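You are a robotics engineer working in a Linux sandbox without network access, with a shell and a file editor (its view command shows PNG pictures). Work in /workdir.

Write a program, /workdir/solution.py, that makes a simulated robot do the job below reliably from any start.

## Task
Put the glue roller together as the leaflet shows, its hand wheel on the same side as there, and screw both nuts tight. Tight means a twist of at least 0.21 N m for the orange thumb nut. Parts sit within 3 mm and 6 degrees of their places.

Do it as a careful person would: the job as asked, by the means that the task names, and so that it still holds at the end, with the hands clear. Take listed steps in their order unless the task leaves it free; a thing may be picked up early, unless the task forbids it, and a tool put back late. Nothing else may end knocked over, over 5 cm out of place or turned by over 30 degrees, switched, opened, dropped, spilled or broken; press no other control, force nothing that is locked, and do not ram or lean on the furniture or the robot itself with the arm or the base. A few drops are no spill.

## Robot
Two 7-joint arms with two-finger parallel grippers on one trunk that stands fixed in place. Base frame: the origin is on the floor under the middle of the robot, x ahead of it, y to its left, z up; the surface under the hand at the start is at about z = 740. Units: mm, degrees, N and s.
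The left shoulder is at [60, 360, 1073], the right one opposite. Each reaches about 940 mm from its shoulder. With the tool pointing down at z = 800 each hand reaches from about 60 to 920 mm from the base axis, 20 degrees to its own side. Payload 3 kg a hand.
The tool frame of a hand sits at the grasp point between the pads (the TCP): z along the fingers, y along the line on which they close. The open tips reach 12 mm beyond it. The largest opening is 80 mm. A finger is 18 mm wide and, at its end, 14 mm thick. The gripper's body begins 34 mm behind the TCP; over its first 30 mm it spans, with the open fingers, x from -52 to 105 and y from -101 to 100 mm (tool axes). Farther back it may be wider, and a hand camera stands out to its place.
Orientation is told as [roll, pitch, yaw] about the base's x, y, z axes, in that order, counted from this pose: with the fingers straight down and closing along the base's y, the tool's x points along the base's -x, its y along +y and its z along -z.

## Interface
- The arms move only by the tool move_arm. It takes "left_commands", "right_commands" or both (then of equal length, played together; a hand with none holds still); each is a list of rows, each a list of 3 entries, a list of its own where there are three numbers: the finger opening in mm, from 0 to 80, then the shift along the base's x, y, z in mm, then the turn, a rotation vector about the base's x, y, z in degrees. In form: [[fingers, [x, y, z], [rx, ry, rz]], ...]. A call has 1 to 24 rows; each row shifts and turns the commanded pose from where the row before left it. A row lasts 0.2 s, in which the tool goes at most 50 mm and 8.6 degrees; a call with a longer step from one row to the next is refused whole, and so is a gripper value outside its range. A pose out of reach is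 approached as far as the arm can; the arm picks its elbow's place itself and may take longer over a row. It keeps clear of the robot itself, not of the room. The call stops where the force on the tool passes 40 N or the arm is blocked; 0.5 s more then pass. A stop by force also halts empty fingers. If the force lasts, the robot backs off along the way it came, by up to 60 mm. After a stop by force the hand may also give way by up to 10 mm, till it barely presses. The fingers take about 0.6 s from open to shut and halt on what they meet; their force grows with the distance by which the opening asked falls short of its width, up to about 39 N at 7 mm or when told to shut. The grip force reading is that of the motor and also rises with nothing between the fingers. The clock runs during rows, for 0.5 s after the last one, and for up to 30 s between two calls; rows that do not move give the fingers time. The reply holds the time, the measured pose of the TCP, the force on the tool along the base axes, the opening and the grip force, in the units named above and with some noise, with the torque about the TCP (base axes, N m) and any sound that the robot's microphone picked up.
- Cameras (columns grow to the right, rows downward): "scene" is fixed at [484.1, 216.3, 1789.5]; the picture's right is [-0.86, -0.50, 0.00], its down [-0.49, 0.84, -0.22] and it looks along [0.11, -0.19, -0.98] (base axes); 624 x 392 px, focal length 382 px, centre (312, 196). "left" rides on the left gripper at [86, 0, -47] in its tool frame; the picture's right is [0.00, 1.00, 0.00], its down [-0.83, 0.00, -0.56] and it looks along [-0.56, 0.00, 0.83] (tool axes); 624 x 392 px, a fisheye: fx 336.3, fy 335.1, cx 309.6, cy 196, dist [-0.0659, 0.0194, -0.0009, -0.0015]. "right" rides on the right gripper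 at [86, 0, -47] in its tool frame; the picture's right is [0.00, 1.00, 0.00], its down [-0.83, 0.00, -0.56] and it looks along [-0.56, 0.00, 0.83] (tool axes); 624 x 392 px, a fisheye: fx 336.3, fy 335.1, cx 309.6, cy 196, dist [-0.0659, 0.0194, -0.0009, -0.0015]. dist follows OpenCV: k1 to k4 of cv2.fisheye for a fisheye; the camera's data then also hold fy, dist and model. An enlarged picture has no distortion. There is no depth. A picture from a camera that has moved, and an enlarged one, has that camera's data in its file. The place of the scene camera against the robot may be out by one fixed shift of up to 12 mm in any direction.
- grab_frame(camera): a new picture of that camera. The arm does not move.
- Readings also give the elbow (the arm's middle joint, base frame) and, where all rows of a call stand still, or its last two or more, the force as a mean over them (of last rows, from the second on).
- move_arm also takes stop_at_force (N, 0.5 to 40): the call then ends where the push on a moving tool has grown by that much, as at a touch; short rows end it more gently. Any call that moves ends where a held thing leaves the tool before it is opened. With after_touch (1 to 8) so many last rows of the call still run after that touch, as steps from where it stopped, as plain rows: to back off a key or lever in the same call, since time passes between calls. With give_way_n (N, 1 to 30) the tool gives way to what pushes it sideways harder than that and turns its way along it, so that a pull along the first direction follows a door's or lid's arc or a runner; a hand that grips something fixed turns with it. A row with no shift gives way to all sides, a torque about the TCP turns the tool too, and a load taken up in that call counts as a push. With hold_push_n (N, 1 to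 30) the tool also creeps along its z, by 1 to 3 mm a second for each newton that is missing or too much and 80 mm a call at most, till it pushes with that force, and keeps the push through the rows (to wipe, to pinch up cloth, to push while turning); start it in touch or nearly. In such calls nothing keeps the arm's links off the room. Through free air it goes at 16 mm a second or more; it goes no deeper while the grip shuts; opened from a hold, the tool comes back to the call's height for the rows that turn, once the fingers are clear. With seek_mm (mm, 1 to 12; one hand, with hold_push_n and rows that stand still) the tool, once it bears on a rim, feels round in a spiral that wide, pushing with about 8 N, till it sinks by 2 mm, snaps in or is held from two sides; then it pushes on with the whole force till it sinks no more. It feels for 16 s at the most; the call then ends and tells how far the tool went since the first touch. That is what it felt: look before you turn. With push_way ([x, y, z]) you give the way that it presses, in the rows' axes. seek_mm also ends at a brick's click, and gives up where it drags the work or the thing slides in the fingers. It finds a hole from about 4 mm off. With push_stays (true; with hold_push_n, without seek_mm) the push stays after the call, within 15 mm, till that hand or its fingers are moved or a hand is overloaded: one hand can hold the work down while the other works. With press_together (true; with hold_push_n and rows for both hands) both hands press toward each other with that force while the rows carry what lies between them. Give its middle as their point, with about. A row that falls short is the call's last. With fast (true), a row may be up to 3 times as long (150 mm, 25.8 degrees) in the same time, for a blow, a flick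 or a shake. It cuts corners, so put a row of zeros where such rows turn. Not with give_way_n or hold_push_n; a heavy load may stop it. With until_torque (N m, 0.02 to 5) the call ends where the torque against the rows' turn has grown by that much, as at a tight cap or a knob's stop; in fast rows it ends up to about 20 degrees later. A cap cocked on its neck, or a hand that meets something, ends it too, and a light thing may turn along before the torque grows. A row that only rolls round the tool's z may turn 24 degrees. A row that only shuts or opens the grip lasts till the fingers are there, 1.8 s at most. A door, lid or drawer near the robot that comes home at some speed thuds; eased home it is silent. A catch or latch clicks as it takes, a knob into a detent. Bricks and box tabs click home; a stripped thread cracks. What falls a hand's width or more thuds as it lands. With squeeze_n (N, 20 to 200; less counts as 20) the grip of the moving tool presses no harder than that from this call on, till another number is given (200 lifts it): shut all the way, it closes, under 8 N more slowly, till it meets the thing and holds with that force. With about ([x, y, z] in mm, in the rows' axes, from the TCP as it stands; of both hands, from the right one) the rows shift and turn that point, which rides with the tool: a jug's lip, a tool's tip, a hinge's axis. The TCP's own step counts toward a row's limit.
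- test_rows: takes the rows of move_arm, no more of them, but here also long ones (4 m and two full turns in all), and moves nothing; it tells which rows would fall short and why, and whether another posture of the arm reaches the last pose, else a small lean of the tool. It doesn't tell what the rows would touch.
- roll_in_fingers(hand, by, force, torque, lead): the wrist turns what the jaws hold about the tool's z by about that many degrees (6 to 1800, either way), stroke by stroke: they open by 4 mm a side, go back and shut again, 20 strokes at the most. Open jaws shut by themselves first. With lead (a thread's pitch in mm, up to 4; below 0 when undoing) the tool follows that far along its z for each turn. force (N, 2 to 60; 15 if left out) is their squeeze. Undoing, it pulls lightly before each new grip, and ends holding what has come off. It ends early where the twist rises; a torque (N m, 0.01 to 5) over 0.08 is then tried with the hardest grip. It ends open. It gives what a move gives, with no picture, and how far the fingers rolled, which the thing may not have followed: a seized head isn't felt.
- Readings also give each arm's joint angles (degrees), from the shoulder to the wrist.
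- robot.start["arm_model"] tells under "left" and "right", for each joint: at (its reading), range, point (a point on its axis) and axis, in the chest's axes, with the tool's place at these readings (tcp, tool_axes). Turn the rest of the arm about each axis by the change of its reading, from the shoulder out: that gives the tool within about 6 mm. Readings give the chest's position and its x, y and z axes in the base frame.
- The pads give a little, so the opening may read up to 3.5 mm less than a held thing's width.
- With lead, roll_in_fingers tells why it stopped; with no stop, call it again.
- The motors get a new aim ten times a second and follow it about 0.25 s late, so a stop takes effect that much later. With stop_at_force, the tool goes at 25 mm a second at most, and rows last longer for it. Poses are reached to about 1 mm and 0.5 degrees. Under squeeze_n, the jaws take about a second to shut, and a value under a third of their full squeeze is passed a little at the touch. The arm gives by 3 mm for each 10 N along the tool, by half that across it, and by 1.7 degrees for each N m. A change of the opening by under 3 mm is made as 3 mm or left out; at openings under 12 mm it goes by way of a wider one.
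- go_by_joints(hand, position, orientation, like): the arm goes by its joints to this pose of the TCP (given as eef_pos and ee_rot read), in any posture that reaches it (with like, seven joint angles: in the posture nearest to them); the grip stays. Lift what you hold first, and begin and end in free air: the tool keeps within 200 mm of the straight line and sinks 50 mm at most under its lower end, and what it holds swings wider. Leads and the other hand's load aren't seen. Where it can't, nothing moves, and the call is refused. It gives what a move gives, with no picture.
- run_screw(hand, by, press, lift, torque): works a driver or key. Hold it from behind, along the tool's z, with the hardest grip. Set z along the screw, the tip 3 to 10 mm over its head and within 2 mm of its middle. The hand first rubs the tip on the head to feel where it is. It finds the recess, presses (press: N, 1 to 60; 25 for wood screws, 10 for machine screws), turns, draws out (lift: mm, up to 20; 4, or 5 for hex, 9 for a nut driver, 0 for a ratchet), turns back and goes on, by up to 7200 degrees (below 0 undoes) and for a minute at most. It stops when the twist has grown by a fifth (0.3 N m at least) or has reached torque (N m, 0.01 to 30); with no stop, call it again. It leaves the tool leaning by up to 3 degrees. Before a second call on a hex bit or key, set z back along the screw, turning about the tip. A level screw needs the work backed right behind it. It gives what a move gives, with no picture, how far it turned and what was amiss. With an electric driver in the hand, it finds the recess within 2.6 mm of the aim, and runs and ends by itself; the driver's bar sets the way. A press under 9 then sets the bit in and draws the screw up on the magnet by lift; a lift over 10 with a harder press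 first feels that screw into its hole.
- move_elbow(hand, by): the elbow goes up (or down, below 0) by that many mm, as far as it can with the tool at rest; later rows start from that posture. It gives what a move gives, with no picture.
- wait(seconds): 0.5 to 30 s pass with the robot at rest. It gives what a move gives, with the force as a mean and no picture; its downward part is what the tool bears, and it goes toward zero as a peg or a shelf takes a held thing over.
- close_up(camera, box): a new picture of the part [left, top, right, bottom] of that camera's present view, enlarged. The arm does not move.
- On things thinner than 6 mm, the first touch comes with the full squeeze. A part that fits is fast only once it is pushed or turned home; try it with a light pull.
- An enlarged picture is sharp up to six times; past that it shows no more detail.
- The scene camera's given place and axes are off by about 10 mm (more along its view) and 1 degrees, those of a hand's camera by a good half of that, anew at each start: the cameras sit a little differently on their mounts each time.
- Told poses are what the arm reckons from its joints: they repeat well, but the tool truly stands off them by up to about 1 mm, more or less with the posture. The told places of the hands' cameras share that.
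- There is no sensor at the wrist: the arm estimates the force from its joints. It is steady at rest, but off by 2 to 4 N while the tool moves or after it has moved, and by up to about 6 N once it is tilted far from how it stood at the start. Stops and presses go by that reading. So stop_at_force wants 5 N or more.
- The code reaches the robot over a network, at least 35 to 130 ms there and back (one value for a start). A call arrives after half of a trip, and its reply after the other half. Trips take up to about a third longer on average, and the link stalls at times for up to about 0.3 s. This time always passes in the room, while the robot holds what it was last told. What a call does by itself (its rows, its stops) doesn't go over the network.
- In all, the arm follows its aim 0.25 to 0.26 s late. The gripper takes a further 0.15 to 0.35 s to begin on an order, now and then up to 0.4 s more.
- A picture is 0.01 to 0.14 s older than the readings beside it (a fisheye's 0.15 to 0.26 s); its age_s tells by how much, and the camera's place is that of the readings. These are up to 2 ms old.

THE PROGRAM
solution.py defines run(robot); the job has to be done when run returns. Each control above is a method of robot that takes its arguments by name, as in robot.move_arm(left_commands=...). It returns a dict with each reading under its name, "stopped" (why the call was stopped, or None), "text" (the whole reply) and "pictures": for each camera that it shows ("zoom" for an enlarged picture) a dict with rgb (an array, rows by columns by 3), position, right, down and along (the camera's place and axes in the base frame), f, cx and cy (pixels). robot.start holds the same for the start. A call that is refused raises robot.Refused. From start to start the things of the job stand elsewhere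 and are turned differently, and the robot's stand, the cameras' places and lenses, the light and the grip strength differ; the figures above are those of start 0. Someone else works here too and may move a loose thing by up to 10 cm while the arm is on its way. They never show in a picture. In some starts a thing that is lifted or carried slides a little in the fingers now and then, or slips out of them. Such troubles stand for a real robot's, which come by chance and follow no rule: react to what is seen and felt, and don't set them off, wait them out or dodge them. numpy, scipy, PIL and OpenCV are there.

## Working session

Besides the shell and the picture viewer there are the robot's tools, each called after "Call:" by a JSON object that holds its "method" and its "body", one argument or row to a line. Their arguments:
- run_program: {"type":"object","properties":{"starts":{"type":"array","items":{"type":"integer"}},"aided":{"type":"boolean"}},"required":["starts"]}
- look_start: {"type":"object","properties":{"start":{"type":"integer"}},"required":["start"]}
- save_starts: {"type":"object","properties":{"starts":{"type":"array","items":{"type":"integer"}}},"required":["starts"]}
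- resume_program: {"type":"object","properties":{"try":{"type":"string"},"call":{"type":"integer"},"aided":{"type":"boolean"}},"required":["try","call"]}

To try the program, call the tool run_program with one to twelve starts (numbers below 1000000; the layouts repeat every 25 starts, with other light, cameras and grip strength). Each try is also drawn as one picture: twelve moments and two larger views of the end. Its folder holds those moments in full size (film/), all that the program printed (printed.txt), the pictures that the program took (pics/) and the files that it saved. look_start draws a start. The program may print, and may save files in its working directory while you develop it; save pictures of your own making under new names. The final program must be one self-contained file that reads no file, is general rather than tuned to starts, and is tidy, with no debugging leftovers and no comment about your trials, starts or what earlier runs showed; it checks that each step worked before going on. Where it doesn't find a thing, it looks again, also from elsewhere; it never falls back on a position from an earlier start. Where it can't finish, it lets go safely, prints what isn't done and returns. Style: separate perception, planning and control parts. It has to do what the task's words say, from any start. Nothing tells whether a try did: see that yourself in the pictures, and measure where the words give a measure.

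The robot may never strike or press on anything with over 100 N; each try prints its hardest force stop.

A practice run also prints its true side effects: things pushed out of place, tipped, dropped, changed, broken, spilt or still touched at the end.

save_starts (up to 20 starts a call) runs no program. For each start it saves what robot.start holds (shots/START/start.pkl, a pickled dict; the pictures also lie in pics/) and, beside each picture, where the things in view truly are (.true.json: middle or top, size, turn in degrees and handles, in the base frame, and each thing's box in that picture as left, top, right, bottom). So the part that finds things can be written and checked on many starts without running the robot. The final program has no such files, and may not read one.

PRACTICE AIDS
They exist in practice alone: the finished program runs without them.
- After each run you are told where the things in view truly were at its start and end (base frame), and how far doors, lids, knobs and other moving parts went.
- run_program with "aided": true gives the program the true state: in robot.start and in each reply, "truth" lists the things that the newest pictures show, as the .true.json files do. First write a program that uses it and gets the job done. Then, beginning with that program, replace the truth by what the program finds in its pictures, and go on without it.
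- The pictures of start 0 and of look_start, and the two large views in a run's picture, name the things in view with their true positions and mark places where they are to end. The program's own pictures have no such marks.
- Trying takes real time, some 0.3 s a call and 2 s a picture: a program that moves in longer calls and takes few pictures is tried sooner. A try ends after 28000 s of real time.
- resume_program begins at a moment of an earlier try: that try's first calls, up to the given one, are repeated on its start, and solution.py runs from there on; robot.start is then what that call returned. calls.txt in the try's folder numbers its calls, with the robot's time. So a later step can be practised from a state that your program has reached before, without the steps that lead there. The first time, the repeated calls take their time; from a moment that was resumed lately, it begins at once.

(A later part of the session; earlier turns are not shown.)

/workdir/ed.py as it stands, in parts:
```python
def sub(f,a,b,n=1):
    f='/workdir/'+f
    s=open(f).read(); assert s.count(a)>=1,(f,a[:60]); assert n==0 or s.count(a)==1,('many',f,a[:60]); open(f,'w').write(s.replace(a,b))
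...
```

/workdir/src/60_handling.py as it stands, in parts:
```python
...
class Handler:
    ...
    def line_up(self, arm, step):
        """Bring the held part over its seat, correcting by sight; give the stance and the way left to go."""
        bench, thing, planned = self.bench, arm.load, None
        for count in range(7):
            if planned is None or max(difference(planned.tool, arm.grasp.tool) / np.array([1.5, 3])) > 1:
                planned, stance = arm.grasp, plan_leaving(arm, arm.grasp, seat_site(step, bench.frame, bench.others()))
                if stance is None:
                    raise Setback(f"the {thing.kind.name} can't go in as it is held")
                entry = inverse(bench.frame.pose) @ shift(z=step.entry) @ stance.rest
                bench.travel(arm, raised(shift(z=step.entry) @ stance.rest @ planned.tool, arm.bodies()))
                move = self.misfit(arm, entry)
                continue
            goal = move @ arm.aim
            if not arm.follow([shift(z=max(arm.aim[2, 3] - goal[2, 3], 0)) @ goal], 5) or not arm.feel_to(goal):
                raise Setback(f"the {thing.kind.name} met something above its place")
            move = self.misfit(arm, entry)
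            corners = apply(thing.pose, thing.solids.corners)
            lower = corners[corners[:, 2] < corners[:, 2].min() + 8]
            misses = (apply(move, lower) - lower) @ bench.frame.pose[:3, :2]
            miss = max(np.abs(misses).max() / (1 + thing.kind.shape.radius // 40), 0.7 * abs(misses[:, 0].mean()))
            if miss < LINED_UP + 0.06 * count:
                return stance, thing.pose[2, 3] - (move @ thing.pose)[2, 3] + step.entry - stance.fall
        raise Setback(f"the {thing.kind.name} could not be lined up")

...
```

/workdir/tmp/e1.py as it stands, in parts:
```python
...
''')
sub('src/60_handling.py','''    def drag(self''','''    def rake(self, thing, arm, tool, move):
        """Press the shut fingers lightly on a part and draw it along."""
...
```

```bash
cd /workdir && python3 - <<'E'
from ed import *
sub('src/60_handling.py','for count in range(7):','for count in range(9):')
E
cat src/00_geometry.py src/10_parts.py
```

```text
"""Assemble the glue roller: find each part by fitting its shape to the hand cameras' pictures,
plan a grasp that suits both the pick and the fit, put the part in, and check it."""
import itertools
from dataclasses import dataclass, field, replace
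from functools import cached_property, lru_cache, partial

import cv2
import numpy as np
from numpy.lib.stride_tricks import sliding_window_view
from scipy.linalg import block_diag
from scipy.optimize import least_squares
from scipy.spatial import ConvexHull
from scipy.spatial.distance import cdist
from scipy.spatial.transform import Rotation

# ======================================================================================
# Geometry: poses are 4 x 4 matrices, lengths are in mm and angles in degrees
# ======================================================================================
EX, EY, EZ = np.eye(3)


def pose(position=(0, 0, 0), rotation=None):
    result = np.eye(4)
    result[:3, 3] = position
    if rotation is not None:
        result[:3, :3] = rotation
    return result


def shift(x=0.0, y=0.0, z=0.0):
    return pose((x, y, z))


def turn(axis, angle=1.0):
    return pose(rotation=Rotation.from_rotvec(np.asarray(axis, float) * angle, degrees=True).as_matrix())


def turn_about(point, axis, angle=1.0):
    return pose(point) @ turn(axis, angle) @ pose(-np.asarray(point, float))


inverse = np.linalg.inv


def apply(transform, points):
    return np.asarray(points, float) @ transform[:3, :3].T + transform[:3, 3]


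def unit(vectors):
    vectors = np.asarray(vectors, float)
    return vectors / np.maximum(np.linalg.norm(vectors, axis=-1, keepdims=True), 1e-12)


def rotation_vector(transform):
    return Rotation.from_matrix(transform[:3, :3]).as_rotvec(degrees=True)


def angle_between(a, b):
    return float(np.degrees(np.arccos(np.clip(unit(a) @ unit(b), -1, 1))))


def difference(a, b):
    """Distance and angle between two poses."""
    return (float(np.linalg.norm(a[:3, 3] - b[:3, 3])),
            float(np.linalg.norm(rotation_vector(inverse(a) @ b))))


def heading(transform):
    return float(np.degrees(np.arctan2(transform[1, 0], transform[0, 0])))


def wrap(angle, period=360.0):
    return (angle + period / 2) % period - period / 2


def nudge(steps):
    """Poses for shifts (mm) and turns (radians), six numbers each."""
    steps = np.asarray(steps, float)
    result = np.tile(np.eye(4), steps.shape[:-1] + (1, 1))
    result[..., :3, 3] = steps[..., :3]
    result[..., :3, :3] = Rotation.from_rotvec(steps[..., 3:]).as_matrix()
    return result


def align(a, b):
    """Smallest turn that takes direction a to direction b."""
    axis = np.cross(a, b)
    if np.linalg.norm(axis) < 1e-9:
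        axis = np.cross(a, EX if abs(unit(a)[0]) < 0.9 else EY)
    return turn(unit(axis), angle_between(a, b))


def blend(a, b, share):
    """Pose on the straight way from a to b."""
    result = turn(rotation_vector(b @ inverse(a)), share) @ a
    result[:3, 3] = a[:3, 3] + share * (b[:3, 3] - a[:3, 3])
    return result


def sphere_points(count):
    heights = 1 - (2 * np.arange(count) + 1) / count
    angles = np.arange(count) * np.pi * (3 - np.sqrt(5))
    return np.c_[np.sqrt(1 - heights ** 2)[:, None] * np.c_[np.cos(angles), np.sin(angles)], heights]


def arc(centre, radius, start, end, count):
    angles = np.radians(np.linspace(start, end, count))
    return [(centre[0] + radius * np.cos(a), centre[1] + radius * np.sin(a)) for a in angles]


def circle(centre, radius, count=32):
    return arc(centre, radius, 0, 360, count + 1)[:-1]


def rectangle(x0, x1, y0, y1, radius=0.0):
    if not radius:
        return [(x0, y0), (x1, y0), (x1, y1), (x0, y1)]
    corners = [(x0 + radius, y0 + radius), (x1 - radius, y0 + radius),
               (x1 - radius, y1 - radius), (x0 + radius, y1 - radius)]
    return [p for k, c in enumerate(corners) for p in arc(c, radius, 180 + 90 * k, 270 + 90 * k, 6)]


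def grid(low, high, spacing):
    """Middles of cells of about that size that fill a rectangle."""
    size = np.asarray(high) - low
    counts = np.maximum(np.round(size / spacing), 1).astype(int)
    return [low + (np.array(cell) + 0.5) * size / counts for cell in np.ndindex(*counts)]


ALONG_X = pose(rotation=np.array([EY, EZ, EX]).T)
DIRECTIONS = sphere_points(400)


class Solids:
    """A union of convex bodies, each given by the points that span it."""

    def __init__(self, bodies):
        self.bodies = [np.asarray(body, float) for body in bodies]
        planes = [np.unique(ConvexHull(body).equations.round(5), axis=0) for body in self.bodies]
        self.starts = np.cumsum([0] + [len(p) for p in planes[:-1]])
        self.planes = np.vstack(planes).astype(np.float32)
        self.corners = np.vstack(self.bodies)
        self.low, self.high = self.corners.min(0), self.corners.max(0)

    @cached_property
    def cloud(self):
        """Points along the bodies' edges."""
        lines = []
        for body in self.bodies:
            pairs = {tuple(sorted(pair)) for face in ConvexHull(body).simplices
                     for pair in itertools.combinations(face, 2)}
            lines += [np.linspace(body[a], body[b], int(np.linalg.norm(body[a] - body[b]) / 4) + 2)
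                      for a, b in pairs]
        points = np.vstack([self.corners] + lines)
        return points[np.unique(np.floor(points / 2.5), axis=0, return_index=True)[1]]

    def heights(self, points):
        return self.planes[:, :3] @ np.asarray(points, np.float32).T + self.planes[:, 3:]

    def distance(self, points):
        """Lower bound of each point's distance, negative inside."""
        return np.maximum.reduceat(self.heights(points), self.starts).min(0)

    def clearance(self, points, enough):
        """Least distance of the points, or `enough` if all are farther."""
        near = points[((points > self.low - enough) & (points < self.high + enough)).all(1)]
        return min(enough, float(self.distance(near).min())) if len(near) else enough

    def hides(self, points, eye, skin=0.25):
        """Whether the line from each point to the eye runs through a body."""
        near = self.heights(points) + skin
        rate = self.heights(eye[None]) + skin - near
        rate[np.abs(rate) < 1e-6] = 1e-6
        meet = -near / rate
        enter = np.maximum.reduceat(np.where(rate < 0, meet, 0), self.starts)
        leave = np.minimum.reduceat(np.where(rate > 0, meet, 1), self.starts)
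        return (np.maximum(enter, 0) < np.minimum(leave, 1)).any(0)


class Shape:
    """A rigid thing: points on its edges for fitting it to pictures, and solids for what it fills."""

    def __init__(self, spacing, bevel=0.0):
        self.spacing, self.bevel = spacing, bevel
        self._edges, self._bodies, self._outlines = [], [], {}

    def edge(self, a, b, face_a, face_b, place=np.eye(4), drawn=False):
        a, b = apply(place, a), apply(place, b)
        faces = unit([face_a, face_b]) @ place[:3, :3].T
        length = np.linalg.norm(b - a)
        count = max(1, round(round(length + 0.137) / self.spacing))
        creased = faces[0] @ faces[1] < np.cos(np.radians(28))
        traits = [creased or drawn, min(length / count / self.spacing, 1.0), self.bevel * creased]
        for share in (np.arange(count) + 0.5) / count:
            self._edges.append(np.r_[a + share * (b - a), (b - a) / length, faces.ravel(), traits])

    def body(self, points, place=np.eye(4)):
        self._bodies.append(apply(place, points))

    def block(self, outline, low, high, place=np.eye(4)):
        self.body([(x, y, z) for x, y in outline for z in (low, high)], place)

    def walls(self, outline, low, high, place=np.eye(4), rims=(True, True)):
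        """Edges of a counter-clockwise outline that is drawn out from low to high."""
        outline = np.asarray(outline, float)
        sides = np.roll(outline, -1, 0) - outline
        faces = np.c_[sides[:, 1], -sides[:, 0], np.zeros(len(sides))]
        for k, (corner, side) in enumerate(zip(outline, sides)):
            self.edge((*corner, low), (*corner, high), faces[k - 1], faces[k], place)
            for z, cap, wanted in zip((low, high), (-EZ, EZ), rims):
                if wanted:
                    self.edge((*corner, z), (*(corner + side), z), faces[k], cap, place)

    def rim(self, outline, z, face, place=np.eye(4)):
        """An outline that shows whenever the face that it lies in does."""
        for a, b in zip(outline, np.roll(outline, -1, 0)):
            self.edge((*a, z), (*b, z), face, face, place, drawn=True)

    def prism(self, outline, low, high, place=np.eye(4), rims=(True, True)):
        self.walls(outline, low, high, place, rims)
        self.block(outline, low, high, place)

    def lathe(self, profile, place=np.eye(4), count=32, rims=(True, True)):
        """A convex turned body from (radius, z) pairs with rising z."""
        profile = np.asarray(profile, float)
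        slopes = [(0, -1)] + [(dz, -dr) for dr, dz in np.diff(profile, axis=0)] + [(0, 1)]
        wanted = [rims[0]] + [True] * (len(profile) - 2) + [rims[1]]

        def at(pair, k):
            angle = 2 * np.pi * k / count
            return pair[0] * np.cos(angle), pair[0] * np.sin(angle), pair[1]

        for k in range(count):
            for i, ring in enumerate(profile):
                if wanted[i]:
                    self.edge(at(ring, k), at(ring, k + 1), at(slopes[i], k + 0.5),
                              at(slopes[i + 1], k + 0.5), place)
                if i:
                    self.edge(at(profile[i - 1], k), at(ring, k), at(slopes[i], k - 0.5),
                              at(slopes[i], k + 0.5), place)
        self.body([at(ring, k * count / 16) for ring in profile for k in range(16)], place)

    def finish(self):
        table = np.array(self._edges)
        self.points, self.tangents, self.face_a, self.face_b = np.split(table[:, :12], 4, axis=1)
        self.sharp, self.weights, self.bevels = table[:, 12] > 0, table[:, 13], table[:, 14:]
        self.solids = Solids(self._bodies)
        self.centre = (self.solids.low + self.solids.high) / 2
        self.radius = float(np.linalg.norm(self.solids.corners - self.centre, axis=1).max())
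        spread = self.solids.low + (self.solids.high - self.solids.low) * (
            np.arange(2000)[:, None] * np.sqrt([2, 3, 5]) % 1)
        self.inner = spread[self.solids.distance(spread) < -0.5][:30]
        return self

    def facing(self, eye):
        """Indices of the edge points that an eye at this place can see."""
        sight = eye - self.points
        front_a, front_b = (self.face_a * sight).sum(1) > 0, (self.face_b * sight).sum(1) > 0
        index = np.flatnonzero((front_a != front_b) | (self.sharp & front_a))
        return index[~self.solids.hides(self.points[index], eye)]

    def outline(self, direction, count=80):
        """Indices of evenly spread edge points that show from about this direction."""
        key = int(np.argmax(DIRECTIONS @ direction))
        if key not in self._outlines:
            index = self.facing(self.centre + 350 * DIRECTIONS[key])
            total = np.cumsum(self.weights[index])
            self._outlines[key] = index[np.searchsorted(total, (np.arange(count) + 0.5) * total[-1] / count)]
        return self._outlines[key]

    def seen_lengths(self, index, eye):
        """How much edge each of these points stands for; edges that line up behind each other count once."""
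        sights = unit(self.points[index] - eye) * np.linalg.norm(self.centre - eye) / self.spacing
        crowds = np.maximum(1 - cdist(sights, sights), 0) @ self.weights[index]
        return self.weights[index] / np.maximum(crowds, 1)

    def seen_at(self, index, eye):
        """Where these edge points show, their rounding allowed for, and how exactly (0 to 1)."""
        points, bevels = self.points[index], self.bevels[index]
        face_a, face_b, sight = self.face_a[index], self.face_b[index], eye - self.points[index]
        outline = ((face_a * sight).sum(1) * (face_b * sight).sum(1) < 0)[:, None]
        middle = unit(face_a + face_b)
        grazing = unit(np.cross(self.tangents[index], sight))
        grazing *= np.sign((grazing * middle).sum(1, keepdims=True))
        core = points - bevels * middle / np.maximum((middle * face_a).sum(1, keepdims=True), 0.5)
        return (core + bevels * np.where(outline, grazing, middle),
                np.where(outline, 1.0, 1 / (1 + 3 * bevels))[:, 0])


# ======================================================================================
# The kit: shapes, where they may be gripped, and the leaflet's steps
# ======================================================================================
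TABLE_TOP = 740.0
BOARD_THICKNESS = 8.0
UPRIGHT_X, POST_Y, POST_TOP, STUD_TOP = 72.0, 20.5, 112.8, 128.0
FINGER_TIP = 12.3
FULL_OPENING = 80.0


def frame_shape():
    """Origin on the table under the rollers' middle; x points to the hand wheel, y away from the feed."""
    shape = Shape(3, 1.2)
    shape.prism(rectangle(-100, 100, -88, 52), 0, 10)
    for side in (-1, 1):
        low, high = side * UPRIGHT_X - 6, side * UPRIGHT_X + 6
        shape.bevel = 1.2
        shape.walls([(-28.4, 10), (28.4, 10), (28.4, POST_TOP), (12.6, POST_TOP), (12.6, 34),
                     (-12.6, 34), (-12.6, POST_TOP), (-28.4, POST_TOP)], low, high, ALONG_X)
        for y0, y1, top in ((-28.4, 28.4, 34), (-28.4, -12.6, POST_TOP), (12.6, 28.4, POST_TOP)):
            shape.block(rectangle(y0, y1, 10, top), low, high, ALONG_X)
        shape.bevel = 0
        shape.lathe([(6, 10), (6, 65)], shift(side * 42, -58), 24)
        for x, y, foot, top in ((UPRIGHT_X, -POST_Y, POST_TOP, 120), (UPRIGHT_X, POST_Y, POST_TOP, STUD_TOP),
                                (42, -58, 65, 72.6)):
            shape.lathe([(3, foot), (3, top - 1.85), (1.87, top)], shift(side * x, y), 16)
        shape.bevel = 0.7
        for x, y, dx, dy in ((27.1, -32.5, 5.8, 1.4), (27.1, 32.5, 5.8, 1.4), (56.5, 0, 1.4, 11.9)):
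            shape.prism(rectangle(side * x - dx, side * x + dx, y - dy, y + dy), 10, 12.8)
    return shape.finish()


def board_shape(cradles):
    shape = Shape(4, 1.0)
    shape.prism(rectangle(-125, 125, -130, 130), 0, BOARD_THICKNESS)
    shape.spacing, shape.bevel = 3, 0.5
    for x, (y, top) in itertools.product((-82, 62), cradles):
        shape.walls([(y - 14, 8), (y + 14, 8), (y + 14, top), (y + 11, top), (y, top - 11),
                     (y - 11, top), (y - 14, top)], x - 5, x + 5, ALONG_X)
        for side in (-1, 1):
            shape.block([(y, 8), (y + 14 * side, 8), (y + 14 * side, top), (y + 11 * side, top),
                         (y, top - 11)], x - 5, x + 5, ALONG_X)
    return shape.finish()


def leaflet_shape():
    shape = Shape(6)
    panel = shift(z=5) @ turn(EX, 60)
    shape.prism(rectangle(-210, 210, 0, 300), -3, 0, panel)
    for y in (8.3, 95.9, 181, 269):
        shape.edge((-201.6, y, 0), (201.6, y, 0), EZ, EZ, panel, drawn=True)
    for x in np.arange(-2, 3) * 100.8:
        shape.edge((x, 8.3, 0), (x, 269, 0), EZ, EZ, panel, drawn=True)
    shape.block([(3, 0), (170, 0), (150, 260)], -208, 208, ALONG_X)
    return shape.finish()


def bearing_shape(height, groove_above, groove_below):
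    shape = Shape(1.2, 0.2)
    half, radius = height / 2, 5.43
    below = arc((0, -half), radius, 180, 0, 11) if groove_below else []
    above = arc((0, half), radius, 0, -180, 11) if groove_above else []
    for low, high, width in ((-9.6, -6.6, 18), (6.6, 9.6, 18), (-6.6, 6.6, 12)):
        shape.walls([(-width, -half), *below, (width, -half), (width, half), *above, (-width, half)],
                    low, high, ALONG_X, rims=(width > 12, width > 12))
        for outline in (rectangle(-width, -radius, -half, half), rectangle(radius, width, -half, half),
                        rectangle(-width, width, radius * groove_below - half, half - radius * groove_above)):
            shape.block(outline, low, high, ALONG_X)
    return shape.finish()


def bar_shape():
    shape = Shape(1.2, 0.2)
    shape.prism(rectangle(-9, 9, -30, 30, 2), -4, 4)
    for y, side in itertools.product((-POST_Y, POST_Y), (-1, 1)):
        shape.rim(circle((0, y), 3.65, 20), 4 * side, side * EZ)
    return shape.finish()


def nut_shape():
    shape = Shape(1.2)
    radii = np.tile([13.87, 14.39, 15, 14.39], 12)
    shape.walls(radii[:, None] * circle((0, 0), 1, 48), 6, 17)
    shape.block(circle((0, 0), 14.3, 12), 6, 17)
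    shape.lathe([(8, 0), (8, 6)], rims=(True, False))
    shape.rim(circle((0, 0), 3.4, 20), 17, EZ)
    shape.rim(circle((0, 0), 3.4, 20), 0, -EZ)
    return shape.finish()


def feed_table_shape():
    shape = Shape(2, 0.4)
    shape.prism(rectangle(-56, 56, -26, 26, 3), 0, 8)
    shape.prism(rectangle(-33, -21, -24, 24), 8, 24)
    for x in (-42, 42):
        shape.rim(circle((x, 0), 3.6, 20), 8, EZ)
        shape.rim(circle((x, 0), 3.6, 20), 0, -EZ)
    return shape.finish()


def trough_shape():
    shape = Shape(2.5, 1.0)
    shape.walls(rectangle(-53.8, 53.8, -28.75, 28.75, 4.2), 1, 29.7)
    shape.rim(rectangle(-51.3, 51.3, -26.3, 26.3, 3), 29.7, EZ)
    shape.block(rectangle(-52, 52, -27, 27, 3), 0, 2)
    for side in (-1, 1):
        shape.block([(-50, side * 28.75), (50, side * 28.75), (53, side * 26.3), (-53, side * 26.3)], 1, 29.7)
        shape.block([(side * 53.8, -25), (side * 53.8, 25), (side * 51.3, 28), (side * 51.3, -28)], 1, 29.7)
    return shape.finish()


def roller_shape(radius, hand_wheel):
    shape = Shape(2.5)
    shape.lathe([(radius, -45), (radius, 45)], ALONG_X, 48)
    for place, end in ((ALONG_X, 92 if hand_wheel else 86), (turn(EZ, 180) @ ALONG_X, 86)):
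        shape.lathe([(8, 45), (8, 61)], place, 24)
        shape.lathe([(5, 61), (5, end)], place, 24)
    if hand_wheel:
        shape.lathe([(9, 92), (9, 100)], ALONG_X, 24)
        shape.bevel = 2.0
        shape.lathe([(25, 100), (25, 112)], ALONG_X, 48)
    return shape.finish()


@lru_cache(maxsize=None)
def hand_solids(inner, outer):
    """The hand in the tool frame, with the room that its fingers sweep between two openings."""
    def layers(*sections):
        return [(x, y, z) for x0, x1, y0, y1, z in sections for x, y in rectangle(x0, x1, y0, y1)]

    inner, outer = inner / 2, outer / 2
    bodies = [layers((-18, 18, -98, 98, -34), (-20, 20, -103, 103, -44), (-28, 28, -100, 100, -105)),
              layers((-52, -28, -17, 17, -83), (-52, -28, -17, 17, -45)),
              [(x, y, z) for x, z in ((74, -62), (92, -47), (100, -47), (112, -68), (92, -84)) for y in (-17, 17)],
              [(x, y, z) for x, z in ((28, -88), (28, -100), (85, -78), (80, -67)) for y in (-6, 6)],
              [(x, y, z) for x, y in circle((0, 0), 50, 12) for z in (-105, -260)]]
    for side in (-1, 1):
        bodies += [layers((-9, 9, side * inner, side * (outer + 14.5), FINGER_TIP),
                          (-9, 9, side * inner, side * (outer + 14.5), -5)),
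                   layers((-9, 9, side * (inner + 2), side * (outer + 14.5), -5),
                          (-11, 11, side * (inner + 2), side * (outer + 26.5), -23),
                          (-11, 11, side * (inner + 2), side * (outer + 26.5), -34))]
    return Solids(bodies)


@dataclass(eq=False)
class Grip:
    """A pair of faces for the pads: boxes between them, in the part's frame, and the ways to take them."""
    axis: np.ndarray
    boxes: list
    bites: tuple
    offsets: tuple = (0,)
    angles: tuple = tuple(range(0, 360, 10))


@dataclass(eq=False)
class Kind:
    """A sort of thing. twins are the turns that leave it the same, grips serve to lift it and handles to
    slide it, berth is extra room kept round it, its weight (N) acts at x = balance, and faint allows for
    edges that show poorly or, below 0, are so few that they are easily matched by chance."""
    name: str
    shape: Shape
    colour: str = None
    twins: tuple = (np.eye(4),)
    grips: tuple = ()
    handles: tuple = ()
    stands: bool = False
    rolls: bool = False
    berth: float = 0.0
    weight: float = 0.5
    balance: float = 0.0
    faint: float = 0.0


@dataclass(eq=False)
class Step:
    """One part's seat in the frame, how far above it the part is lined up, how far it may slide home,
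    and how far along x it keeps aside in its slot to pass a roller's shoulder."""
    kind: Kind
    seat: np.ndarray
    entry: float
    fall: float = 0.0
    aside: float = 0.0


COARSE = tuple(range(0, 360, 15))
HALF_TURN = (np.eye(4), turn(EZ, 180))
BOX_TURNS = HALF_TURN + (turn(EX, 180), turn(EY, 180))


def bearing_kind(name, colour, height, groove_above, groove_below):
    half = height / 2
    flanges = [((x - 1.5, -18, -half), (x + 1.5, 18, half)) for x in (-8.1, 8.1)]
    grips = (Grip(EX, [((-9.6, -18, -half), (9.6, 18, half))], (7.5, 10.3, 14, 19), (0, -6, 6)),
             Grip(EY, flanges, (7.5, 10, 12, 14, 19), (0, -5, 5, -9, 9)),
             Grip(EZ, [((-6, y - 3, -half), (6, y + 3, half)) for y in (-9, 9)], (10, 14), (0, -7, 7), COARSE))
    twins = BOX_TURNS if groove_above == groove_below else HALF_TURN
    return Kind(name, bearing_shape(height, groove_above, groove_below), colour, twins, grips)


def roller_kind(name, colour, radius, hand_wheel, weight):
    barrel, slants = [((-45, -radius, -5), (45, radius, 5))], (0, -18, 18, -36, 36)
    grip = Grip(EY, barrel, (13.8,), (0, -10, 10, -16, 16, -24, 24), (0, -10, 10, -20, 20, -30, 30))
    handles = [Grip(EY, barrel, (10,), (0, -18, 18, -34, 34), slants),
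               *[Grip(EY, [((x - 12, -5, -2), (x + 12, 5, 2))], (9,), (0, -5, 5), slants) for x in (-76, 76)],
               *[Grip(EX, [((100, -15, 11), (112, 15, 25))], (11,), angles=(0,))] * hand_wheel]
    twins = [turn(EX, angle) @ flip for angle in (0, -10, 10, -20, 20, -30, 30)
             for flip in HALF_TURN[:1 if hand_wheel else 2]]
    return Kind(name, roller_shape(radius, hand_wheel), colour, tuple(twins), (grip,), tuple(handles), rolls=True,
                weight=weight, balance=8.0 * hand_wheel, faint=0.08)


SIDES = (-UPRIGHT_X, UPRIGHT_X)
FRAME = Kind("frame", frame_shape(), "red", stands=True, handles=(
    *[Grip(EY, [((x - 6, -28.4, 88), (x + 6, 28.4, POST_TOP))], (22,), angles=(0, -10, 10, -20, 20)) for x in SIDES],
    *[Grip(EX, [((x - 6, y - 7.9, 88), (x + 6, y + 7.9, POST_TOP))], (17,), angles=(0, -15, 15, -30, 30))
      for x in SIDES for y in (-POST_Y, POST_Y)]))
LEAFLET = Kind("leaflet", leaflet_shape(), "grey", stands=True, berth=4.0)
BEARING_BOARD = Kind("bearing board", board_shape(()), twins=HALF_TURN, stands=True)
ROLLER_BOARD = Kind("roller board", board_shape(((2, 36), (90, 42))), stands=True)
TROUGH = Kind("glue trough", trough_shape(), "gold", HALF_TURN, (
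    Grip(EY, [((-50, -28.75, 1), (50, 28.75, 29.7))], (12, 16, 22), (0, -10, 10, -18, 18, -30, 30)),
    Grip(EZ, [((-50, y - 2, 0), (50, y + 2, 29.7)) for y in (-26.8, 26.8)], (10, 14), (0, -15, 15), COARSE)))
BRONZE = bearing_kind("bronze bearing", "gold", 18, True, False)
NYLON = bearing_kind("nylon bearing", "white", 43, True, True)
CAP = bearing_kind("blue cap", "blue", 17.25, False, True)
STEEL = roller_kind("steel roller", "grey", 22, True, 6.0)
RUBBER = roller_kind("rubber roller", "green", 18, False, 2.0)
BAR = Kind("bridge bar", bar_shape(), "grey", BOX_TURNS, (
    Grip(EX, [((-9, -28, -4), (9, 28, 4))], (2.5, 3.8, 5.3, 6.3, 8, 11), (0, -8, 8, -16, 16)),
    Grip(EY, [((-7, -30, -4), (7, 30, 4))], (2.5, 3.8, 5.3, 6.3, 8, 11)),
    Grip(EZ, [((-9, -30, -4), (9, 30, 4))], (9, 14), (0, -12, 12), COARSE)), faint=-0.05)
NUT = Kind("thumb nut", nut_shape(), "orange", tuple(turn(EZ, angle) for angle in range(0, 360, 30)), (
    Grip(EY, [((-5, -14.5, 6), (5, 14.5, 17))], (4, 6.5, 9, 11, 14)),
    Grip(EZ, [((-6, -6, 0), (6, 6, 17))], (9, 13), angles=(0,))))
FEED_TABLE = Kind("feed table", feed_table_shape(), "grey", grips=(
    Grip(EX, [((-33, -24, 8), (-21, 24, 24))], (12.5, 9), (0, -8, 8, -14, 14)),
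    Grip(EY, [((-53, -26, 0), (53, 26, 8))], (6.3, 8, 12), (0, -12, 12, 24, -40)),
    Grip(EZ, [((-18, -26, 0), (53, 26, 8))], (12, 18), (0, -16, 16), COARSE)))

STEPS = [Step(TROUGH, shift(z=10), 7),
         *[Step(BRONZE, shift(x, 0, 43), 82, fall=46) for x in SIDES],
         Step(STEEL, shift(z=52), 13),
         *[Step(NYLON, shift(x, 0, 73.5), 64, fall=5, aside=0.5 * np.sign(x)) for x in SIDES],
         Step(RUBBER, shift(z=95), 13),
         *[Step(CAP, shift(x, 0, 103.6), 21, fall=10, aside=0.5 * np.sign(x)) for x in SIDES],
         *[Step(BAR, shift(x, 0, POST_TOP + 4), 18, fall=2) for x in SIDES],
         *[Step(NUT, shift(x, POST_Y, POST_TOP + 8), 10) for x in SIDES],
         Step(FEED_TABLE, shift(0, -58, 65), 10.5, fall=2)]


@dataclass(eq=False)
class Thing:
    kind: Kind
    pose: np.ndarray
    step: Step = None

    @property
    def centre(self):
        return apply(self.pose, self.kind.shape.centre)

    @property
    def solids(self):
        return self.kind.shape.solids
```

```bash
cd /workdir && cat src/20_perception.py
```

```text
# ======================================================================================
# Perception: colour patches say where to look, fitted edges say what lies there and how
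# ======================================================================================
PICTURE_SIZE = np.array([624, 392])
HOUSING = 35.0
# Each colour is a polygon over log(red / green) and log(green / blue).
COLOURS = {"orange": [(0.40, 0.30), (0.46, 0.62), (0.8, 1.6), (1.6, 1.6), (0.9, 0.42)],
           "gold": [(0.08, 0.60), (0.42, 0.64), (0.8, 1.6), (0.8, 3), (0.0, 3)],
           "blue": [(-0.08, -0.22), (-0.22, -0.1), (-1.2, -0.3), (-1.2, -1.5), (-0.08, -1.5)],
           "green": [(-0.22, 0.27), (-0.2, 1.2), (-1.5, 1.2), (-1.2, 0.36)],
           "red": [(0.27, -0.2), (0.30, 0.13), (0.6, 0.30), (1.4, 0.5), (1.4, -0.2)],
           "grey": [(-0.12, -0.25), (-0.07, 0.02), (0.0, 0.15), (0.06, 0.16), (0.10, 0.08), (0.08, -0.25)],
           "white": [(-0.04, -0.02), (-0.04, 0.15), (0.04, 0.26), (0.13, 0.24), (0.17, 0.16), (0.13, -0.02)]}
# Where the light is so bright that red nears its limit, the warm colours look paler.
GLARE = 215
PALE_COLOURS = {"orange": [(0.34, 0.28), (0.34, 0.60), (0.40, 0.9), (0.9, 1.6), (0.9, 0.28)],
                "gold": [(-0.1, 0.3), (0.03, 0.36), (0.1, 0.47), (0.33, 0.6), (0.39, 0.9), (0.4, 1.6), (-0.1, 1.6)]}
FRAME_RED = np.array([0.49, 0.13])
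ON_TABLE = np.array([20, 20, 0.4, 0.12, 0.12, 10])
LOOSE = np.array([10, 10, 10, 20, 20, 20])
NEARLY = np.array([3, 3, 3, 3, 3, 3])
POOR_SCORE, GOOD_SCORE, FAIR_SCORE, SURE_SCORE = 0.36, 0.45, 0.55, 0.65
PICTURE_SLACK = np.array([0.4, 0.4, 0.4, 0.05, 0.05, 0.05])


def certainty(spread):
    """Inverse variances for spreads in mm and degrees."""
    return np.diag(np.r_[spread[:3], np.radians(spread[3:])] ** -2.0)


def as_step(transform):
    return np.r_[transform[:3, 3], np.radians(rotation_vector(transform))]


def told_pose(shot):
    axes = np.array([shot["right"], shot["down"], shot["along"]]).T
    return pose(shot["position"], Rotation.from_matrix(axes).as_matrix())


class Camera:
    """A hand camera: its lens, its told place on the hand, the correction found for that, and its colour cast."""

    def __init__(self, shot, tool):
        self.focal = np.array([shot["f"], shot.get("fy", shot["f"])])
        self.middle = np.array([shot["cx"], shot["cy"]])
        self.distortion = shot.get("dist")
        self.correction, self.cast = np.eye(4), np.zeros(2)
        self.certainty = certainty(np.array([5, 5, 8, 0.7, 0.7, 0.7]))
        self.mount, self.readings = inverse(tool) @ told_pose(shot), 1

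    def note(self, shot, tool):
        self.readings += 1
        self.mount = blend(self.mount, inverse(tool) @ told_pose(shot), 1 / self.readings)

    def pixels(self, points):
        """Where points, given in the camera's frame, fall in its whole picture."""
        off_axis = np.arctan2(np.linalg.norm(points[..., :2], axis=-1), points[..., 2])[..., None]
        if self.distortion is None:
            spread = np.tan(np.minimum(off_axis, 1.4))
        else:
            powers = np.minimum(off_axis, 1.3) ** (2 * np.arange(1, 5))
            spread = off_axis * (1 + powers @ np.asarray(self.distortion)[:, None])
        return self.middle + self.focal * spread * unit(points[..., :2])


class Picture:
    """An enlarged picture, free of distortion, with the hand as it stood in it."""

    def __init__(self, shot, camera, hand):
        self.rgb, self.focal, self.middle = shot["rgb"], shot["f"], np.array([shot["cx"], shot["cy"]])
        self.told, self.camera, self.hand = told_pose(shot), camera, hand
        self.tool = self.told @ inverse(camera.mount)

    @property
    def pose(self):
        return self.told @ self.camera.correction

    @property
    def eye(self):
        return self.pose[:3, 3]

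    def project(self, points):
        seen = apply(inverse(self.pose), points)
        return self.focal * seen[..., :2] / np.maximum(seen[..., 2:], 1) + self.middle

    def apparent_move(self, points, a, b):
        """How far across the sight these points of a thing move at most, between two of its poses."""
        before, after = apply(a, points), apply(b, points)
        return float(np.linalg.norm(np.cross(after - before, unit(before - self.eye)), axis=1).max())

    def rays(self, pixels):
        flat = (np.asarray(pixels, float) - self.middle) / self.focal
        return np.concatenate([flat, np.ones_like(flat[..., :1])], -1) @ self.pose[:3, :3].T

    def on_level(self, pixels, height):
        rays = self.rays(pixels)
        return self.eye + rays * (height - self.eye[2]) / np.minimum(rays[..., 2:], -0.05)

    def shows(self, points, blockers=()):
        """Whether the points lie in the picture and clear of the hand and the blockers."""
        pixels = self.project(points)
        clear = ((pixels > 3) & (pixels < np.array(self.rgb.shape[1::-1]) - 4)).all(1)
        for solids, place in [(self.hand, self.tool)] + [(thing.solids, thing.pose) for thing in blockers]:
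            back, index = inverse(place), np.flatnonzero(clear)
            if len(index):
                eye, local = apply(back, self.eye), apply(back, points[index])
                beyond_housing = HOUSING * (solids is self.hand) * unit(local.mean(0) - eye)
                clear[index] = ~solids.hides(local, eye + beyond_housing)
        return clear

    @lru_cache(maxsize=10)
    def gradients(self, level):
        image = 100 * np.log(self.rgb.astype(np.float32) + 30)
        for _ in range(level):
            image = cv2.pyrDown(image)
        image = cv2.GaussianBlur(image, (0, 0), 0.6 if level else 1.0)
        return [cv2.Sobel(image, -1, *way, scale=1 / 8) for way in ((1, 0), (0, 1))]

    def match(self, pixels, normals, reach):
        """For each pixel: how far along its normal the likeliest edge lies, and how good that is."""
        level = int(np.clip(np.ceil(np.log2(reach / 3.5)), 0, 3))
        scale = 2 ** level
        steps = np.arange(-int(2.5 * reach / scale) - 2, int(2.5 * reach / scale) + 3)
        probes = (pixels[:, None] / scale + steps[:, None] * normals[:, None]).astype(np.float32)
        dx, dy = (cv2.remap(image, probes, None, cv2.INTER_LINEAR) for image in self.gradients(level))
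        nx, ny = normals.astype(np.float32).T[..., None, None]
        across, along = (np.sqrt(np.einsum("ijk,ijk->ij", part, part))
                         for part in (dx * nx + dy * ny, dy * nx - dx * ny))
        inner = across[:, 1:-1]
        strength = np.maximum(inner - 1.5 * along[:, 1:-1], 0)
        strength *= (inner >= across[:, :-2]) & (inner > across[:, 2:])
        quality = strength ** 2 / (strength ** 2 + 9) * (0.72 + 0.1 * np.log1p(strength))
        quality *= np.exp(-0.5 * (steps[1:-1] * scale / reach) ** 2)
        rows, best = np.arange(len(pixels)), quality.argmax(1)
        before, peak, after = (across[rows, best + k] for k in range(3))
        between = np.clip(0.5 * (after - before) / np.maximum(2 * peak - before - after, 1e-6), -0.5, 0.5)
        return (steps[best + 1] + between) * scale, quality[rows, best]

    @cached_property
    def edges(self):
        """Both ends of a short stroke through each edge pixel."""
        dx, dy = self.gradients(1)
        rows, columns = np.nonzero(cv2.Canny((16 * dx).astype(np.int16), (16 * dy).astype(np.int16),
                                             28, 52, L2gradient=True))
        dx, dy = dx[rows, columns], dy[rows, columns]
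        strongest = np.arange(len(rows)), (dx ** 2 + dy ** 2).argmax(1)
        pixels = 2.0 * np.c_[columns, rows]
        return pixels, pixels + unit(np.c_[-dy[strongest], dx[strongest]])

    def chroma(self):
        image = np.log(cv2.GaussianBlur(self.rgb.astype(np.float32), (0, 0), 1.3) + 8)
        return image[..., :2] - image[..., 1:]

    @cached_property
    def colours(self):
        """A mask for each colour, and one for glare."""
        cells = np.clip((self.chroma() - self.camera.cast + 2) * 100, 0, 499).astype(int)

        def within(corners):
            chart = cv2.fillPoly(np.zeros((500, 500), np.uint8), [np.int32((np.array(corners) + 2) * 100)], 1)
            return chart[cells[..., 1], cells[..., 0]]

        glare = np.uint8(self.rgb[..., 0] > GLARE)
        return {"glare": glare} | {name: np.where(glare, within(PALE_COLOURS.get(name, corners)), within(corners))
                                   for name, corners in COLOURS.items()}

    def tint(self, points, colour):
        """1 where the picture has that colour at a point, else 0."""
        pixels = self.project(points).astype(np.float32).reshape(-1, points.shape[-2], 2)
        return cv2.remap(self.colours[colour], pixels, None, cv2.INTER_NEAREST).reshape(points.shape[:-1])


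@dataclass(eq=False)
class Patch:
    """A stretch of one colour: where it lies and how many square mm it covers."""
    colour: str
    centre: np.ndarray
    area: float
    radius: float
    pictures: list = field(default_factory=list)


def colour_patches(picture, colours, known=(), height=TABLE_TOP + 18):
    """Patches of these colours that neither the hand nor a known thing accounts for."""
    free = np.ones(picture.rgb.shape[:2], np.uint8)
    for solids, place in [(picture.hand, picture.tool)] + [(thing.solids, thing.pose) for thing in known]:
        for body in solids.bodies:
            corners = apply(place, body)
            is_floor = np.ptp(body[:, 0]) > 150 and np.ptp(body[:, 2]) < 12
            if not is_floor and apply(inverse(picture.pose), corners)[:, 2].min() > 15:
                outline = cv2.convexHull(picture.project(corners).astype(np.int32))
                cv2.fillConvexPoly(free, outline, 0)
    free = cv2.erode(free, np.ones((9, 9), np.uint8))
    patches = []
    for colour in colours:
        mask = cv2.morphologyEx(picture.colours[colour] * free, cv2.MORPH_OPEN, np.ones((4, 4), np.uint8))
        mask = cv2.morphologyEx(mask, cv2.MORPH_CLOSE, np.ones((9, 9), np.uint8))
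        count, labels, boxes, middles = cv2.connectedComponentsWithStats(mask)
        for label in range(1, count):
            centre = picture.on_level(middles[label], height)
            scale = apply(inverse(picture.pose), centre)[2] / picture.focal
            area = boxes[label, cv2.CC_STAT_AREA] * scale ** 2
            if area > (35 if colour == "orange" else 120):
                pixels = np.argwhere(labels == label)[::5, ::-1]
                radius = np.linalg.norm(pixels - middles[label], axis=1).max() * scale
                patches.append(Patch(colour, centre, area, radius))
    return patches


@dataclass(eq=False)
class Match:
    """A fitted pose: how well its edges agree, their length and share in view, and how much had the colour."""
    pose: np.ndarray
    score: float
    length: float
    seen: float
    tint: float

    @property
    def evidence(self):
        return (self.score - 0.3) * self.length


def edge_pulls(picture, points, tangents, reach):
    """For edge points in the camera's frame: the way to each one's edge, its distance, weight and quality."""
    depth = np.maximum(points[:, 2:], 10)
    flat = points[:, :2] / depth
    normals = unit(tangents[:, :2] - flat * tangents[:, 2:])[:, ::-1] * (-1, 1)
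    scale = picture.focal / depth[:, 0]
    reach = max(1.5, reach * np.median(scale))
    offsets, quality = picture.match(picture.focal * flat + picture.middle, normals, reach)
    weights = quality / (1 + (1.5 * offsets / reach) ** 2) / (0.3 ** 2 + scale ** -2)
    return np.c_[normals, -(normals * flat).sum(1)], offsets / scale, weights, quality


def fit(kind, start, pictures, spread, reach, blockers=(), calibrate=False):
    """Move a shape from `start` till its edges lie on those of the pictures.

    spread tells how far it may be off (mm and degrees, in its own axes), reach how far edges are sought.
    With calibrate, the camera's place on the hand is corrected as well. From a single picture,
    the pose is the one that this picture shows, whatever the error of the camera's told place."""
    shape, camera = kind.shape, pictures[0].camera
    state = np.zeros((2 + len(pictures), 6))
    priors = [certainty(spread), camera.certainty if calibrate else 1e12 * np.eye(6)]
    for picture in pictures:
        doubt = np.linalg.inv(certainty(PICTURE_SLACK)) + (not calibrate) * np.linalg.inv(picture.camera.certainty)
        priors.append(np.linalg.inv(doubt))
    reaches = np.repeat(np.geomspace(reach, 0.2, 2 + int(2 * np.log(reach / 0.2))), 2)
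    place, views = start, []
    for round_number, reach in enumerate(reaches):
        if round_number in (0, len(reaches) // 2):
            views = [_showing(shape, place, picture, blockers) for picture in pictures]
        normal, target = block_diag(*priors), -block_diag(*priors) @ state.ravel()
        scores = np.zeros(2)
        for k, (picture, (index, points, exactness, lengths, _)) in enumerate(zip(pictures, views)):
            if len(index) < 10:
                continue
            view = inverse(picture.pose @ nudge(state[1]) @ nudge(state[2 + k])) @ place
            seen = apply(view, points)
            ways, misses, weights, quality = edge_pulls(picture, seen, shape.tangents[index] @ view[:3, :3].T, reach)
            own = ways @ view[:3, :3]
            rates = np.zeros((len(index), len(state), 6))
            rates[:, 0] = np.c_[own, np.cross(points, own)]
            rates[:, 1] = rates[:, 2 + k] = -np.c_[ways, np.cross(seen, ways)]
            rates = rates.reshape(len(index), -1)
            weights = weights * exactness * lengths
            normal += rates.T @ (rates * weights[:, None])
            target += rates.T @ (weights * misses)
            scores += quality @ lengths, lengths.sum()
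        steps = np.linalg.solve(normal, target).reshape(-1, 6)
        place = place @ nudge(steps[0])
        state += steps
        state[0] = as_step(inverse(start) @ place)
    if len(pictures) == 1:
        place = pictures[0].pose @ inverse(pictures[0].pose @ nudge(state[2])) @ place
    match = Match(place, scores[0] / max(scores[1], 1) + kind.faint, scores[1],
                  np.mean([view[-1] for view in views]), tint_share(kind, place, pictures, blockers))
    if calibrate and match.score > GOOD_SCORE:
        camera.correction = camera.correction @ nudge(state[1])
        camera.certainty = np.linalg.inv(np.linalg.inv(normal)[6:12, 6:12])
    return match


def best_fit(kind, starts, pictures, spread, blockers, reaches=(0.8, 3.0)):
    """The best of the fits from several starts, each with a narrow and a wide search for edges."""
    matches = [fit(kind, start, pictures, spread, reach, blockers) for start in starts for reach in reaches]
    longest = max(match.length for match in matches)
    return max(matches, key=lambda match: match.score * min(match.length / max(longest, 1) + 0.3, 1))


def _showing(shape, place, picture, blockers):
    eye = apply(inverse(place), picture.eye)
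    facing = shape.facing(eye)
    index = facing[picture.shows(apply(place, shape.points[facing]), blockers)]
    share = shape.weights[index].sum() / max(shape.weights[facing].sum(), 1)
    return (index, *shape.seen_at(index, eye), shape.seen_lengths(index, eye), share)


def tint_share(kind, place, pictures, blockers=()):
    """How much of a thing has its colour, leaving out where glare may have washed that out."""
    points, coloured, counted = apply(place, kind.shape.inner), 0, 0
    for picture in pictures if kind.colour else ():
        tints, shown = picture.tint(points, kind.colour) > 0, picture.shows(points, blockers)
        coloured += (tints & shown).sum()
        counted += (shown & (tints | (picture.tint(points, "glare") == 0))).sum()
    return coloured / max(counted, 8)


@lru_cache(maxsize=None)
def ways_to_lie(kind):
    """Poses that cover all the ways in which a thing may lie, its lowest point at height 0."""
    shape = kind.shape
    if kind.stands:
        yaws = range(-134, -45, 4) if kind is LEAFLET else range(0, 360 // len(kind.twins), 6)
        return np.array([turn(EZ, yaw) @ shift(*-shape.centre[:2]) for yaw in yaws])
    if kind.rolls:
        leans, yaw_step = [turn(EY, angle) for angle in range(-24, 25, 6)], 6
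    else:
        large = shape.radius > 45
        ups = np.vstack([np.eye(3), -np.eye(3), sphere_points(160 if large else 120)])
        twins = np.array(kind.twins)[:, :3, :3]
        ups = [up for up in ups if (twins @ up @ (0.1, 0.2, 1)).max() < up @ (0.1, 0.2, 1) + 0.03]
        leans, yaw_step = [align(up, EZ) for up in ups], 10 if large else 15
    poses = np.array([turn(EZ, yaw) @ lean @ pose(-shape.centre) for lean in leans for yaw in range(0, 360, yaw_step)])
    poses[:, 2, 3] -= (poses[:, 2, :3] @ shape.solids.corners.T + poses[:, 2, 3:]).min(1)
    return poses


def _outlines(shape, poses, picture):
    """Points and tangents, in the shape's frame, of the edges that each pose shows."""
    sights = picture.eye - poses[:, :3, :3] @ shape.centre - poses[:, :3, 3]
    index = np.array([shape.outline(sight @ place[:3, :3]) for sight, place in zip(sights, poses)])
    return shape.points[index], shape.tangents[index]


def _placed(poses, points):
    return points @ poses[:, :3, :3].transpose(0, 2, 1) + poses[:, None, :3, 3]


def scan(kind, poses, pictures, cell, half):
    """Slide each pose over a grid on the table; give the best place and its merit for each."""
    shape, width, bins = kind.shape, 2 * half + 1, 8
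    height = min(np.mean(poses[:, 2, :3] @ shape.centre + poses[:, 2, 3]), TABLE_TOP + 70)
    merits = np.zeros((len(poses), width, width), np.float32)
    for picture in pictures:
        eye = picture.eye

        def cast(points):
            share = (height - eye[2]) / np.minimum(points[..., 2:] - eye[2], -60)
            return (eye + (points - eye) * share)[..., :2] / cell

        points, tangents = _outlines(shape, poses, picture)
        spots, inner = cast(_placed(poses, points)), cast(_placed(poses, shape.inner))
        ways = cast(_placed(poses, points + tangents)) - spots
        everywhere = np.concatenate([spots, inner], 1).reshape(-1, 2)
        corner = np.floor(everywhere.min(0)) - half
        size = (np.ceil(everywhere.max(0)) + half + 1 - corner).astype(int)

        here, ahead = (picture.on_level(pixels, height)[:, :2] / cell for pixels in picture.edges)
        slopes = np.arctan2(*(ahead - here).T) * bins / np.pi
        here = np.round(2 * (here - corner)).astype(int)
        inside = ((here >= 0) & (here < 2 * size)).all(1)
        maps = np.zeros((bins + 1, *size), np.float32)
        for k in range(bins):
            far = np.ones(2 * size, np.uint8)
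            far[tuple(here[inside & (np.abs(wrap(slopes - k, bins)) < 0.95)].T)] = 0
            maps[k] = np.exp(-cv2.distanceTransform(far, cv2.DIST_L2, 3)[::2, ::2].clip(0, 20) ** 2 / 7)
        maps[:bins] += 0.5 - 0.5 * maps[:bins].mean(0)
        if kind.colour:
            grid = (np.moveaxis(np.indices(size), 0, -1) + corner) * cell
            maps[bins] = picture.tint(np.dstack([grid, np.full(size, height)]), kind.colour)
        windows = sliding_window_view((maps * 160).astype(np.uint8), (width, width), axis=(1, 2))

        channels = np.round(np.arctan2(ways[..., 0], ways[..., 1]) * bins / np.pi).astype(int) % bins
        channels = np.c_[channels, np.full(inner.shape[:2], bins)]
        cells = np.round(np.concatenate([spots, inner], 1) - corner).astype(int) - half
        for first in range(0, len(poses), 50):
            part = slice(first, first + 50)
            merits[part] += windows[channels[part], cells[part, :, 0], cells[part, :, 1]].sum(1, dtype=np.uint16)
    merits = merits.reshape(len(poses), -1)
    moved = poses.copy()
    moved[:, :2, 3] += (np.c_[np.divmod(merits.argmax(1), width)] - half) * cell
    return moved, merits.max(1)


def settle(kind, poses, pictures, reach):
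    """Pull many poses onto the pictures' edges at once; give the better ones, best first."""
    shape = kind.shape
    damping = certainty(ON_TABLE / 4 if kind.stands else LOOSE / 8) + 1e9 * np.diag([0, 0, 0, kind.rolls, 0, 0])
    if kind.stands:
        damping += 1e9 * np.diag([0, 0, 1, 1, 1, 0])
    for share in (1.3, 0.9, 0.6, 0.4):
        outlines = [_outlines(shape, poses, picture) for picture in pictures]
        for _ in range(3):
            normal, target, merits = np.tile(damping, (len(poses), 1, 1)), 0, 0
            for picture, (points, tangents) in zip(pictures, outlines):
                views = inverse(picture.pose) @ poses
                ways, misses, weights, quality = (part.reshape(*points.shape[:2], -1) for part in edge_pulls(
                    picture, _placed(views, points).reshape(-1, 3),
                    (tangents @ views[:, :3, :3].transpose(0, 2, 1)).reshape(-1, 3), reach * share))
                own = ways @ views[:, :3, :3]
                rates = np.concatenate([own, np.cross(points, own)], -1)
                weighted = (rates * weights).transpose(0, 2, 1)
                normal, target = normal + weighted @ rates, target + weighted @ misses
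                merits = merits + quality.mean((1, 2))
            poses = poses @ nudge(np.linalg.solve(normal, target)[..., 0])
        sunken = (poses[:, 2, :3] @ shape.solids.corners.T + poses[:, 2, 3:]).min(1) < TABLE_TOP - 6
        poses = poses[np.argsort(sunken - merits)[:max(12, len(poses) * 2 // 3)]]
    return poses


def same_pose(kind, a, b, distance, angle):
    """Whether two poses of a thing agree, its symmetry allowed for."""
    if np.linalg.norm(apply(a, kind.shape.centre) - apply(b, kind.shape.centre)) > distance:
        return False
    if kind.rolls:
        return min(angle_between(a[:3, 0], (b @ twin)[:3, 0]) for twin in kind.twins) < angle
    if kind is NUT:
        return angle_between(a[:3, 2], b[:3, 2]) < angle
    return min(difference(a, b @ twin)[1] for twin in kind.twins) < angle


def slid_over(kind, place, seat, eye):
    """One picture tells a small part's distance only roughly: slide it along the sight toward the seat's plumb line."""
    centre, doubt = apply(place, kind.shape.centre), 70 / kind.shape.radius
    sight, off = unit(centre - eye), centre - apply(seat, kind.shape.centre)
    return pose(sight * np.clip(-off[:2] @ sight[:2] / (sight[:2] @ sight[:2] + 0.03), -doubt, doubt)) @ place


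def fit_at_seat(step, seat, pictures, blockers):
    """The best fit of a part at its seat or on the way down to it."""
    heights, spins = (0, 3, 6, *range(10, int(step.entry), 5)), (0, 10, 20) if step.kind is NUT else (0,)
    starts = [shift(z=height) @ seat @ turn(EZ, spin) for height in heights for spin in spins]
    return best_fit(step.kind, starts, pictures, NEARLY, blockers, (1.5,))


def sits_at(kind, place, seat):
    """Whether a part is at its seat, with no corner riding high on something; for a nut, anywhere on its stud."""
    if kind is NUT:
        x, y, height = apply(inverse(seat), place[:3, 3])
        return np.hypot(x, y) < 2.5 and height < 9 and angle_between(place[:3, 2], EZ) < 8
    corners = kind.shape.solids.corners
    return same_pose(kind, place, seat, 2.7, 6) and (apply(place, corners) - apply(seat, corners))[:, 2].max() < 2.6


def upright(kind, place):
    """Of the poses that look the same, the one whose z points up the most."""
    if kind.rolls:
        return place @ turn(EX, np.degrees(np.arctan2(-place[2, 1], place[2, 2])))
    return max((place @ twin for twin in kind.twins), key=lambda option: round(option[2, 2], 3))


def search(kind, seeds, pictures, span, levels=(0.0,), blockers=(), possible=lambda place: True):
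    """The possible pose of a thing that suits the pictures best, within `span` of one of the seeds."""
    cell = 6.0 if kind.stands else 3.0 if kind.shape.radius > 45 else 2.0
    starts = np.concatenate([shift(*seed[:2], TABLE_TOP + level) @ ways_to_lie(kind)
                             for seed in seeds for level in levels])
    batches = len(starts) // 1000 + 1
    scans = [scan(kind, starts[k::batches], pictures, cell, int(span / cell)) for k in range(batches)]
    poses, merits = map(np.concatenate, zip(*scans))
    finalists = []
    for place in settle(kind, poses[np.argsort(-merits)[:90]], pictures, cell):
        if len(finalists) < 4 and not any(same_pose(kind, place, other, cell, 8) for other in finalists):
            finalists.append(place)
    matches = [fit(kind, place, pictures, ON_TABLE if kind.stands else LOOSE, cell / 2, blockers)
               for place in finalists]
    best = max(matches, key=lambda match: match.evidence * (1 + possible(match.pose)))
    best.pose = upright(kind, best.pose)
    return best


def on_table(place):
    return shift(*place[:2, 3], TABLE_TOP) @ turn(EZ, heading(place))


def colour_cast(pictures, frame, blockers):
    """By how much the light and the camera tint things, judged by the frame's red base."""
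    points, samples = apply(frame.pose, [(*spot, 10) for spot in grid((-90, -80), (90, 45), 9)]), []
    for picture in pictures:
        columns, rows = picture.project(points[picture.shows(points, [frame, *blockers])]).astype(int).T
        samples.append(picture.chroma()[rows, columns])
    return (np.median(np.vstack(samples), 0) - FRAME_RED) * (0.7, 1.0)


def calibrate(pictures, sightings, blockers):
    """Correct a camera's place on its hand from pictures of the frame, and the pose that each one shows."""
    camera, start = pictures[0].camera, on_table(sightings[0])
    marks = np.array([(x, y, z) for x in SIDES for y, z in ((0, POST_TOP), (-80, 0), (50, 0))])
    seen = [apply(inverse(picture.pose) @ place, marks) for picture, place in zip(pictures, sightings)]
    stiffness = np.linalg.cholesky(camera.certainty).T

    def frame_at(values):
        return start @ shift(*values[6:8]) @ turn(EZ, values[8])

    def misses(values):
        gaps = [apply(picture.pose @ nudge(values[:6]), points) - apply(frame_at(values), marks)
                for picture, points in zip(pictures, seen)]
        return np.r_[np.ravel(gaps), stiffness @ values[:6]]

    values = least_squares(misses, np.zeros(9), loss="soft_l1", x_scale=[1] * 3 + [0.005] * 3 + [1] * 3).x
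    before = camera.correction
    camera.correction = before @ nudge(values[:6])
    match = fit(FRAME, frame_at(values), pictures, ON_TABLE, 1.5, blockers, calibrate=True)
    if match.score <= GOOD_SCORE:
        camera.correction = before
    return match
```

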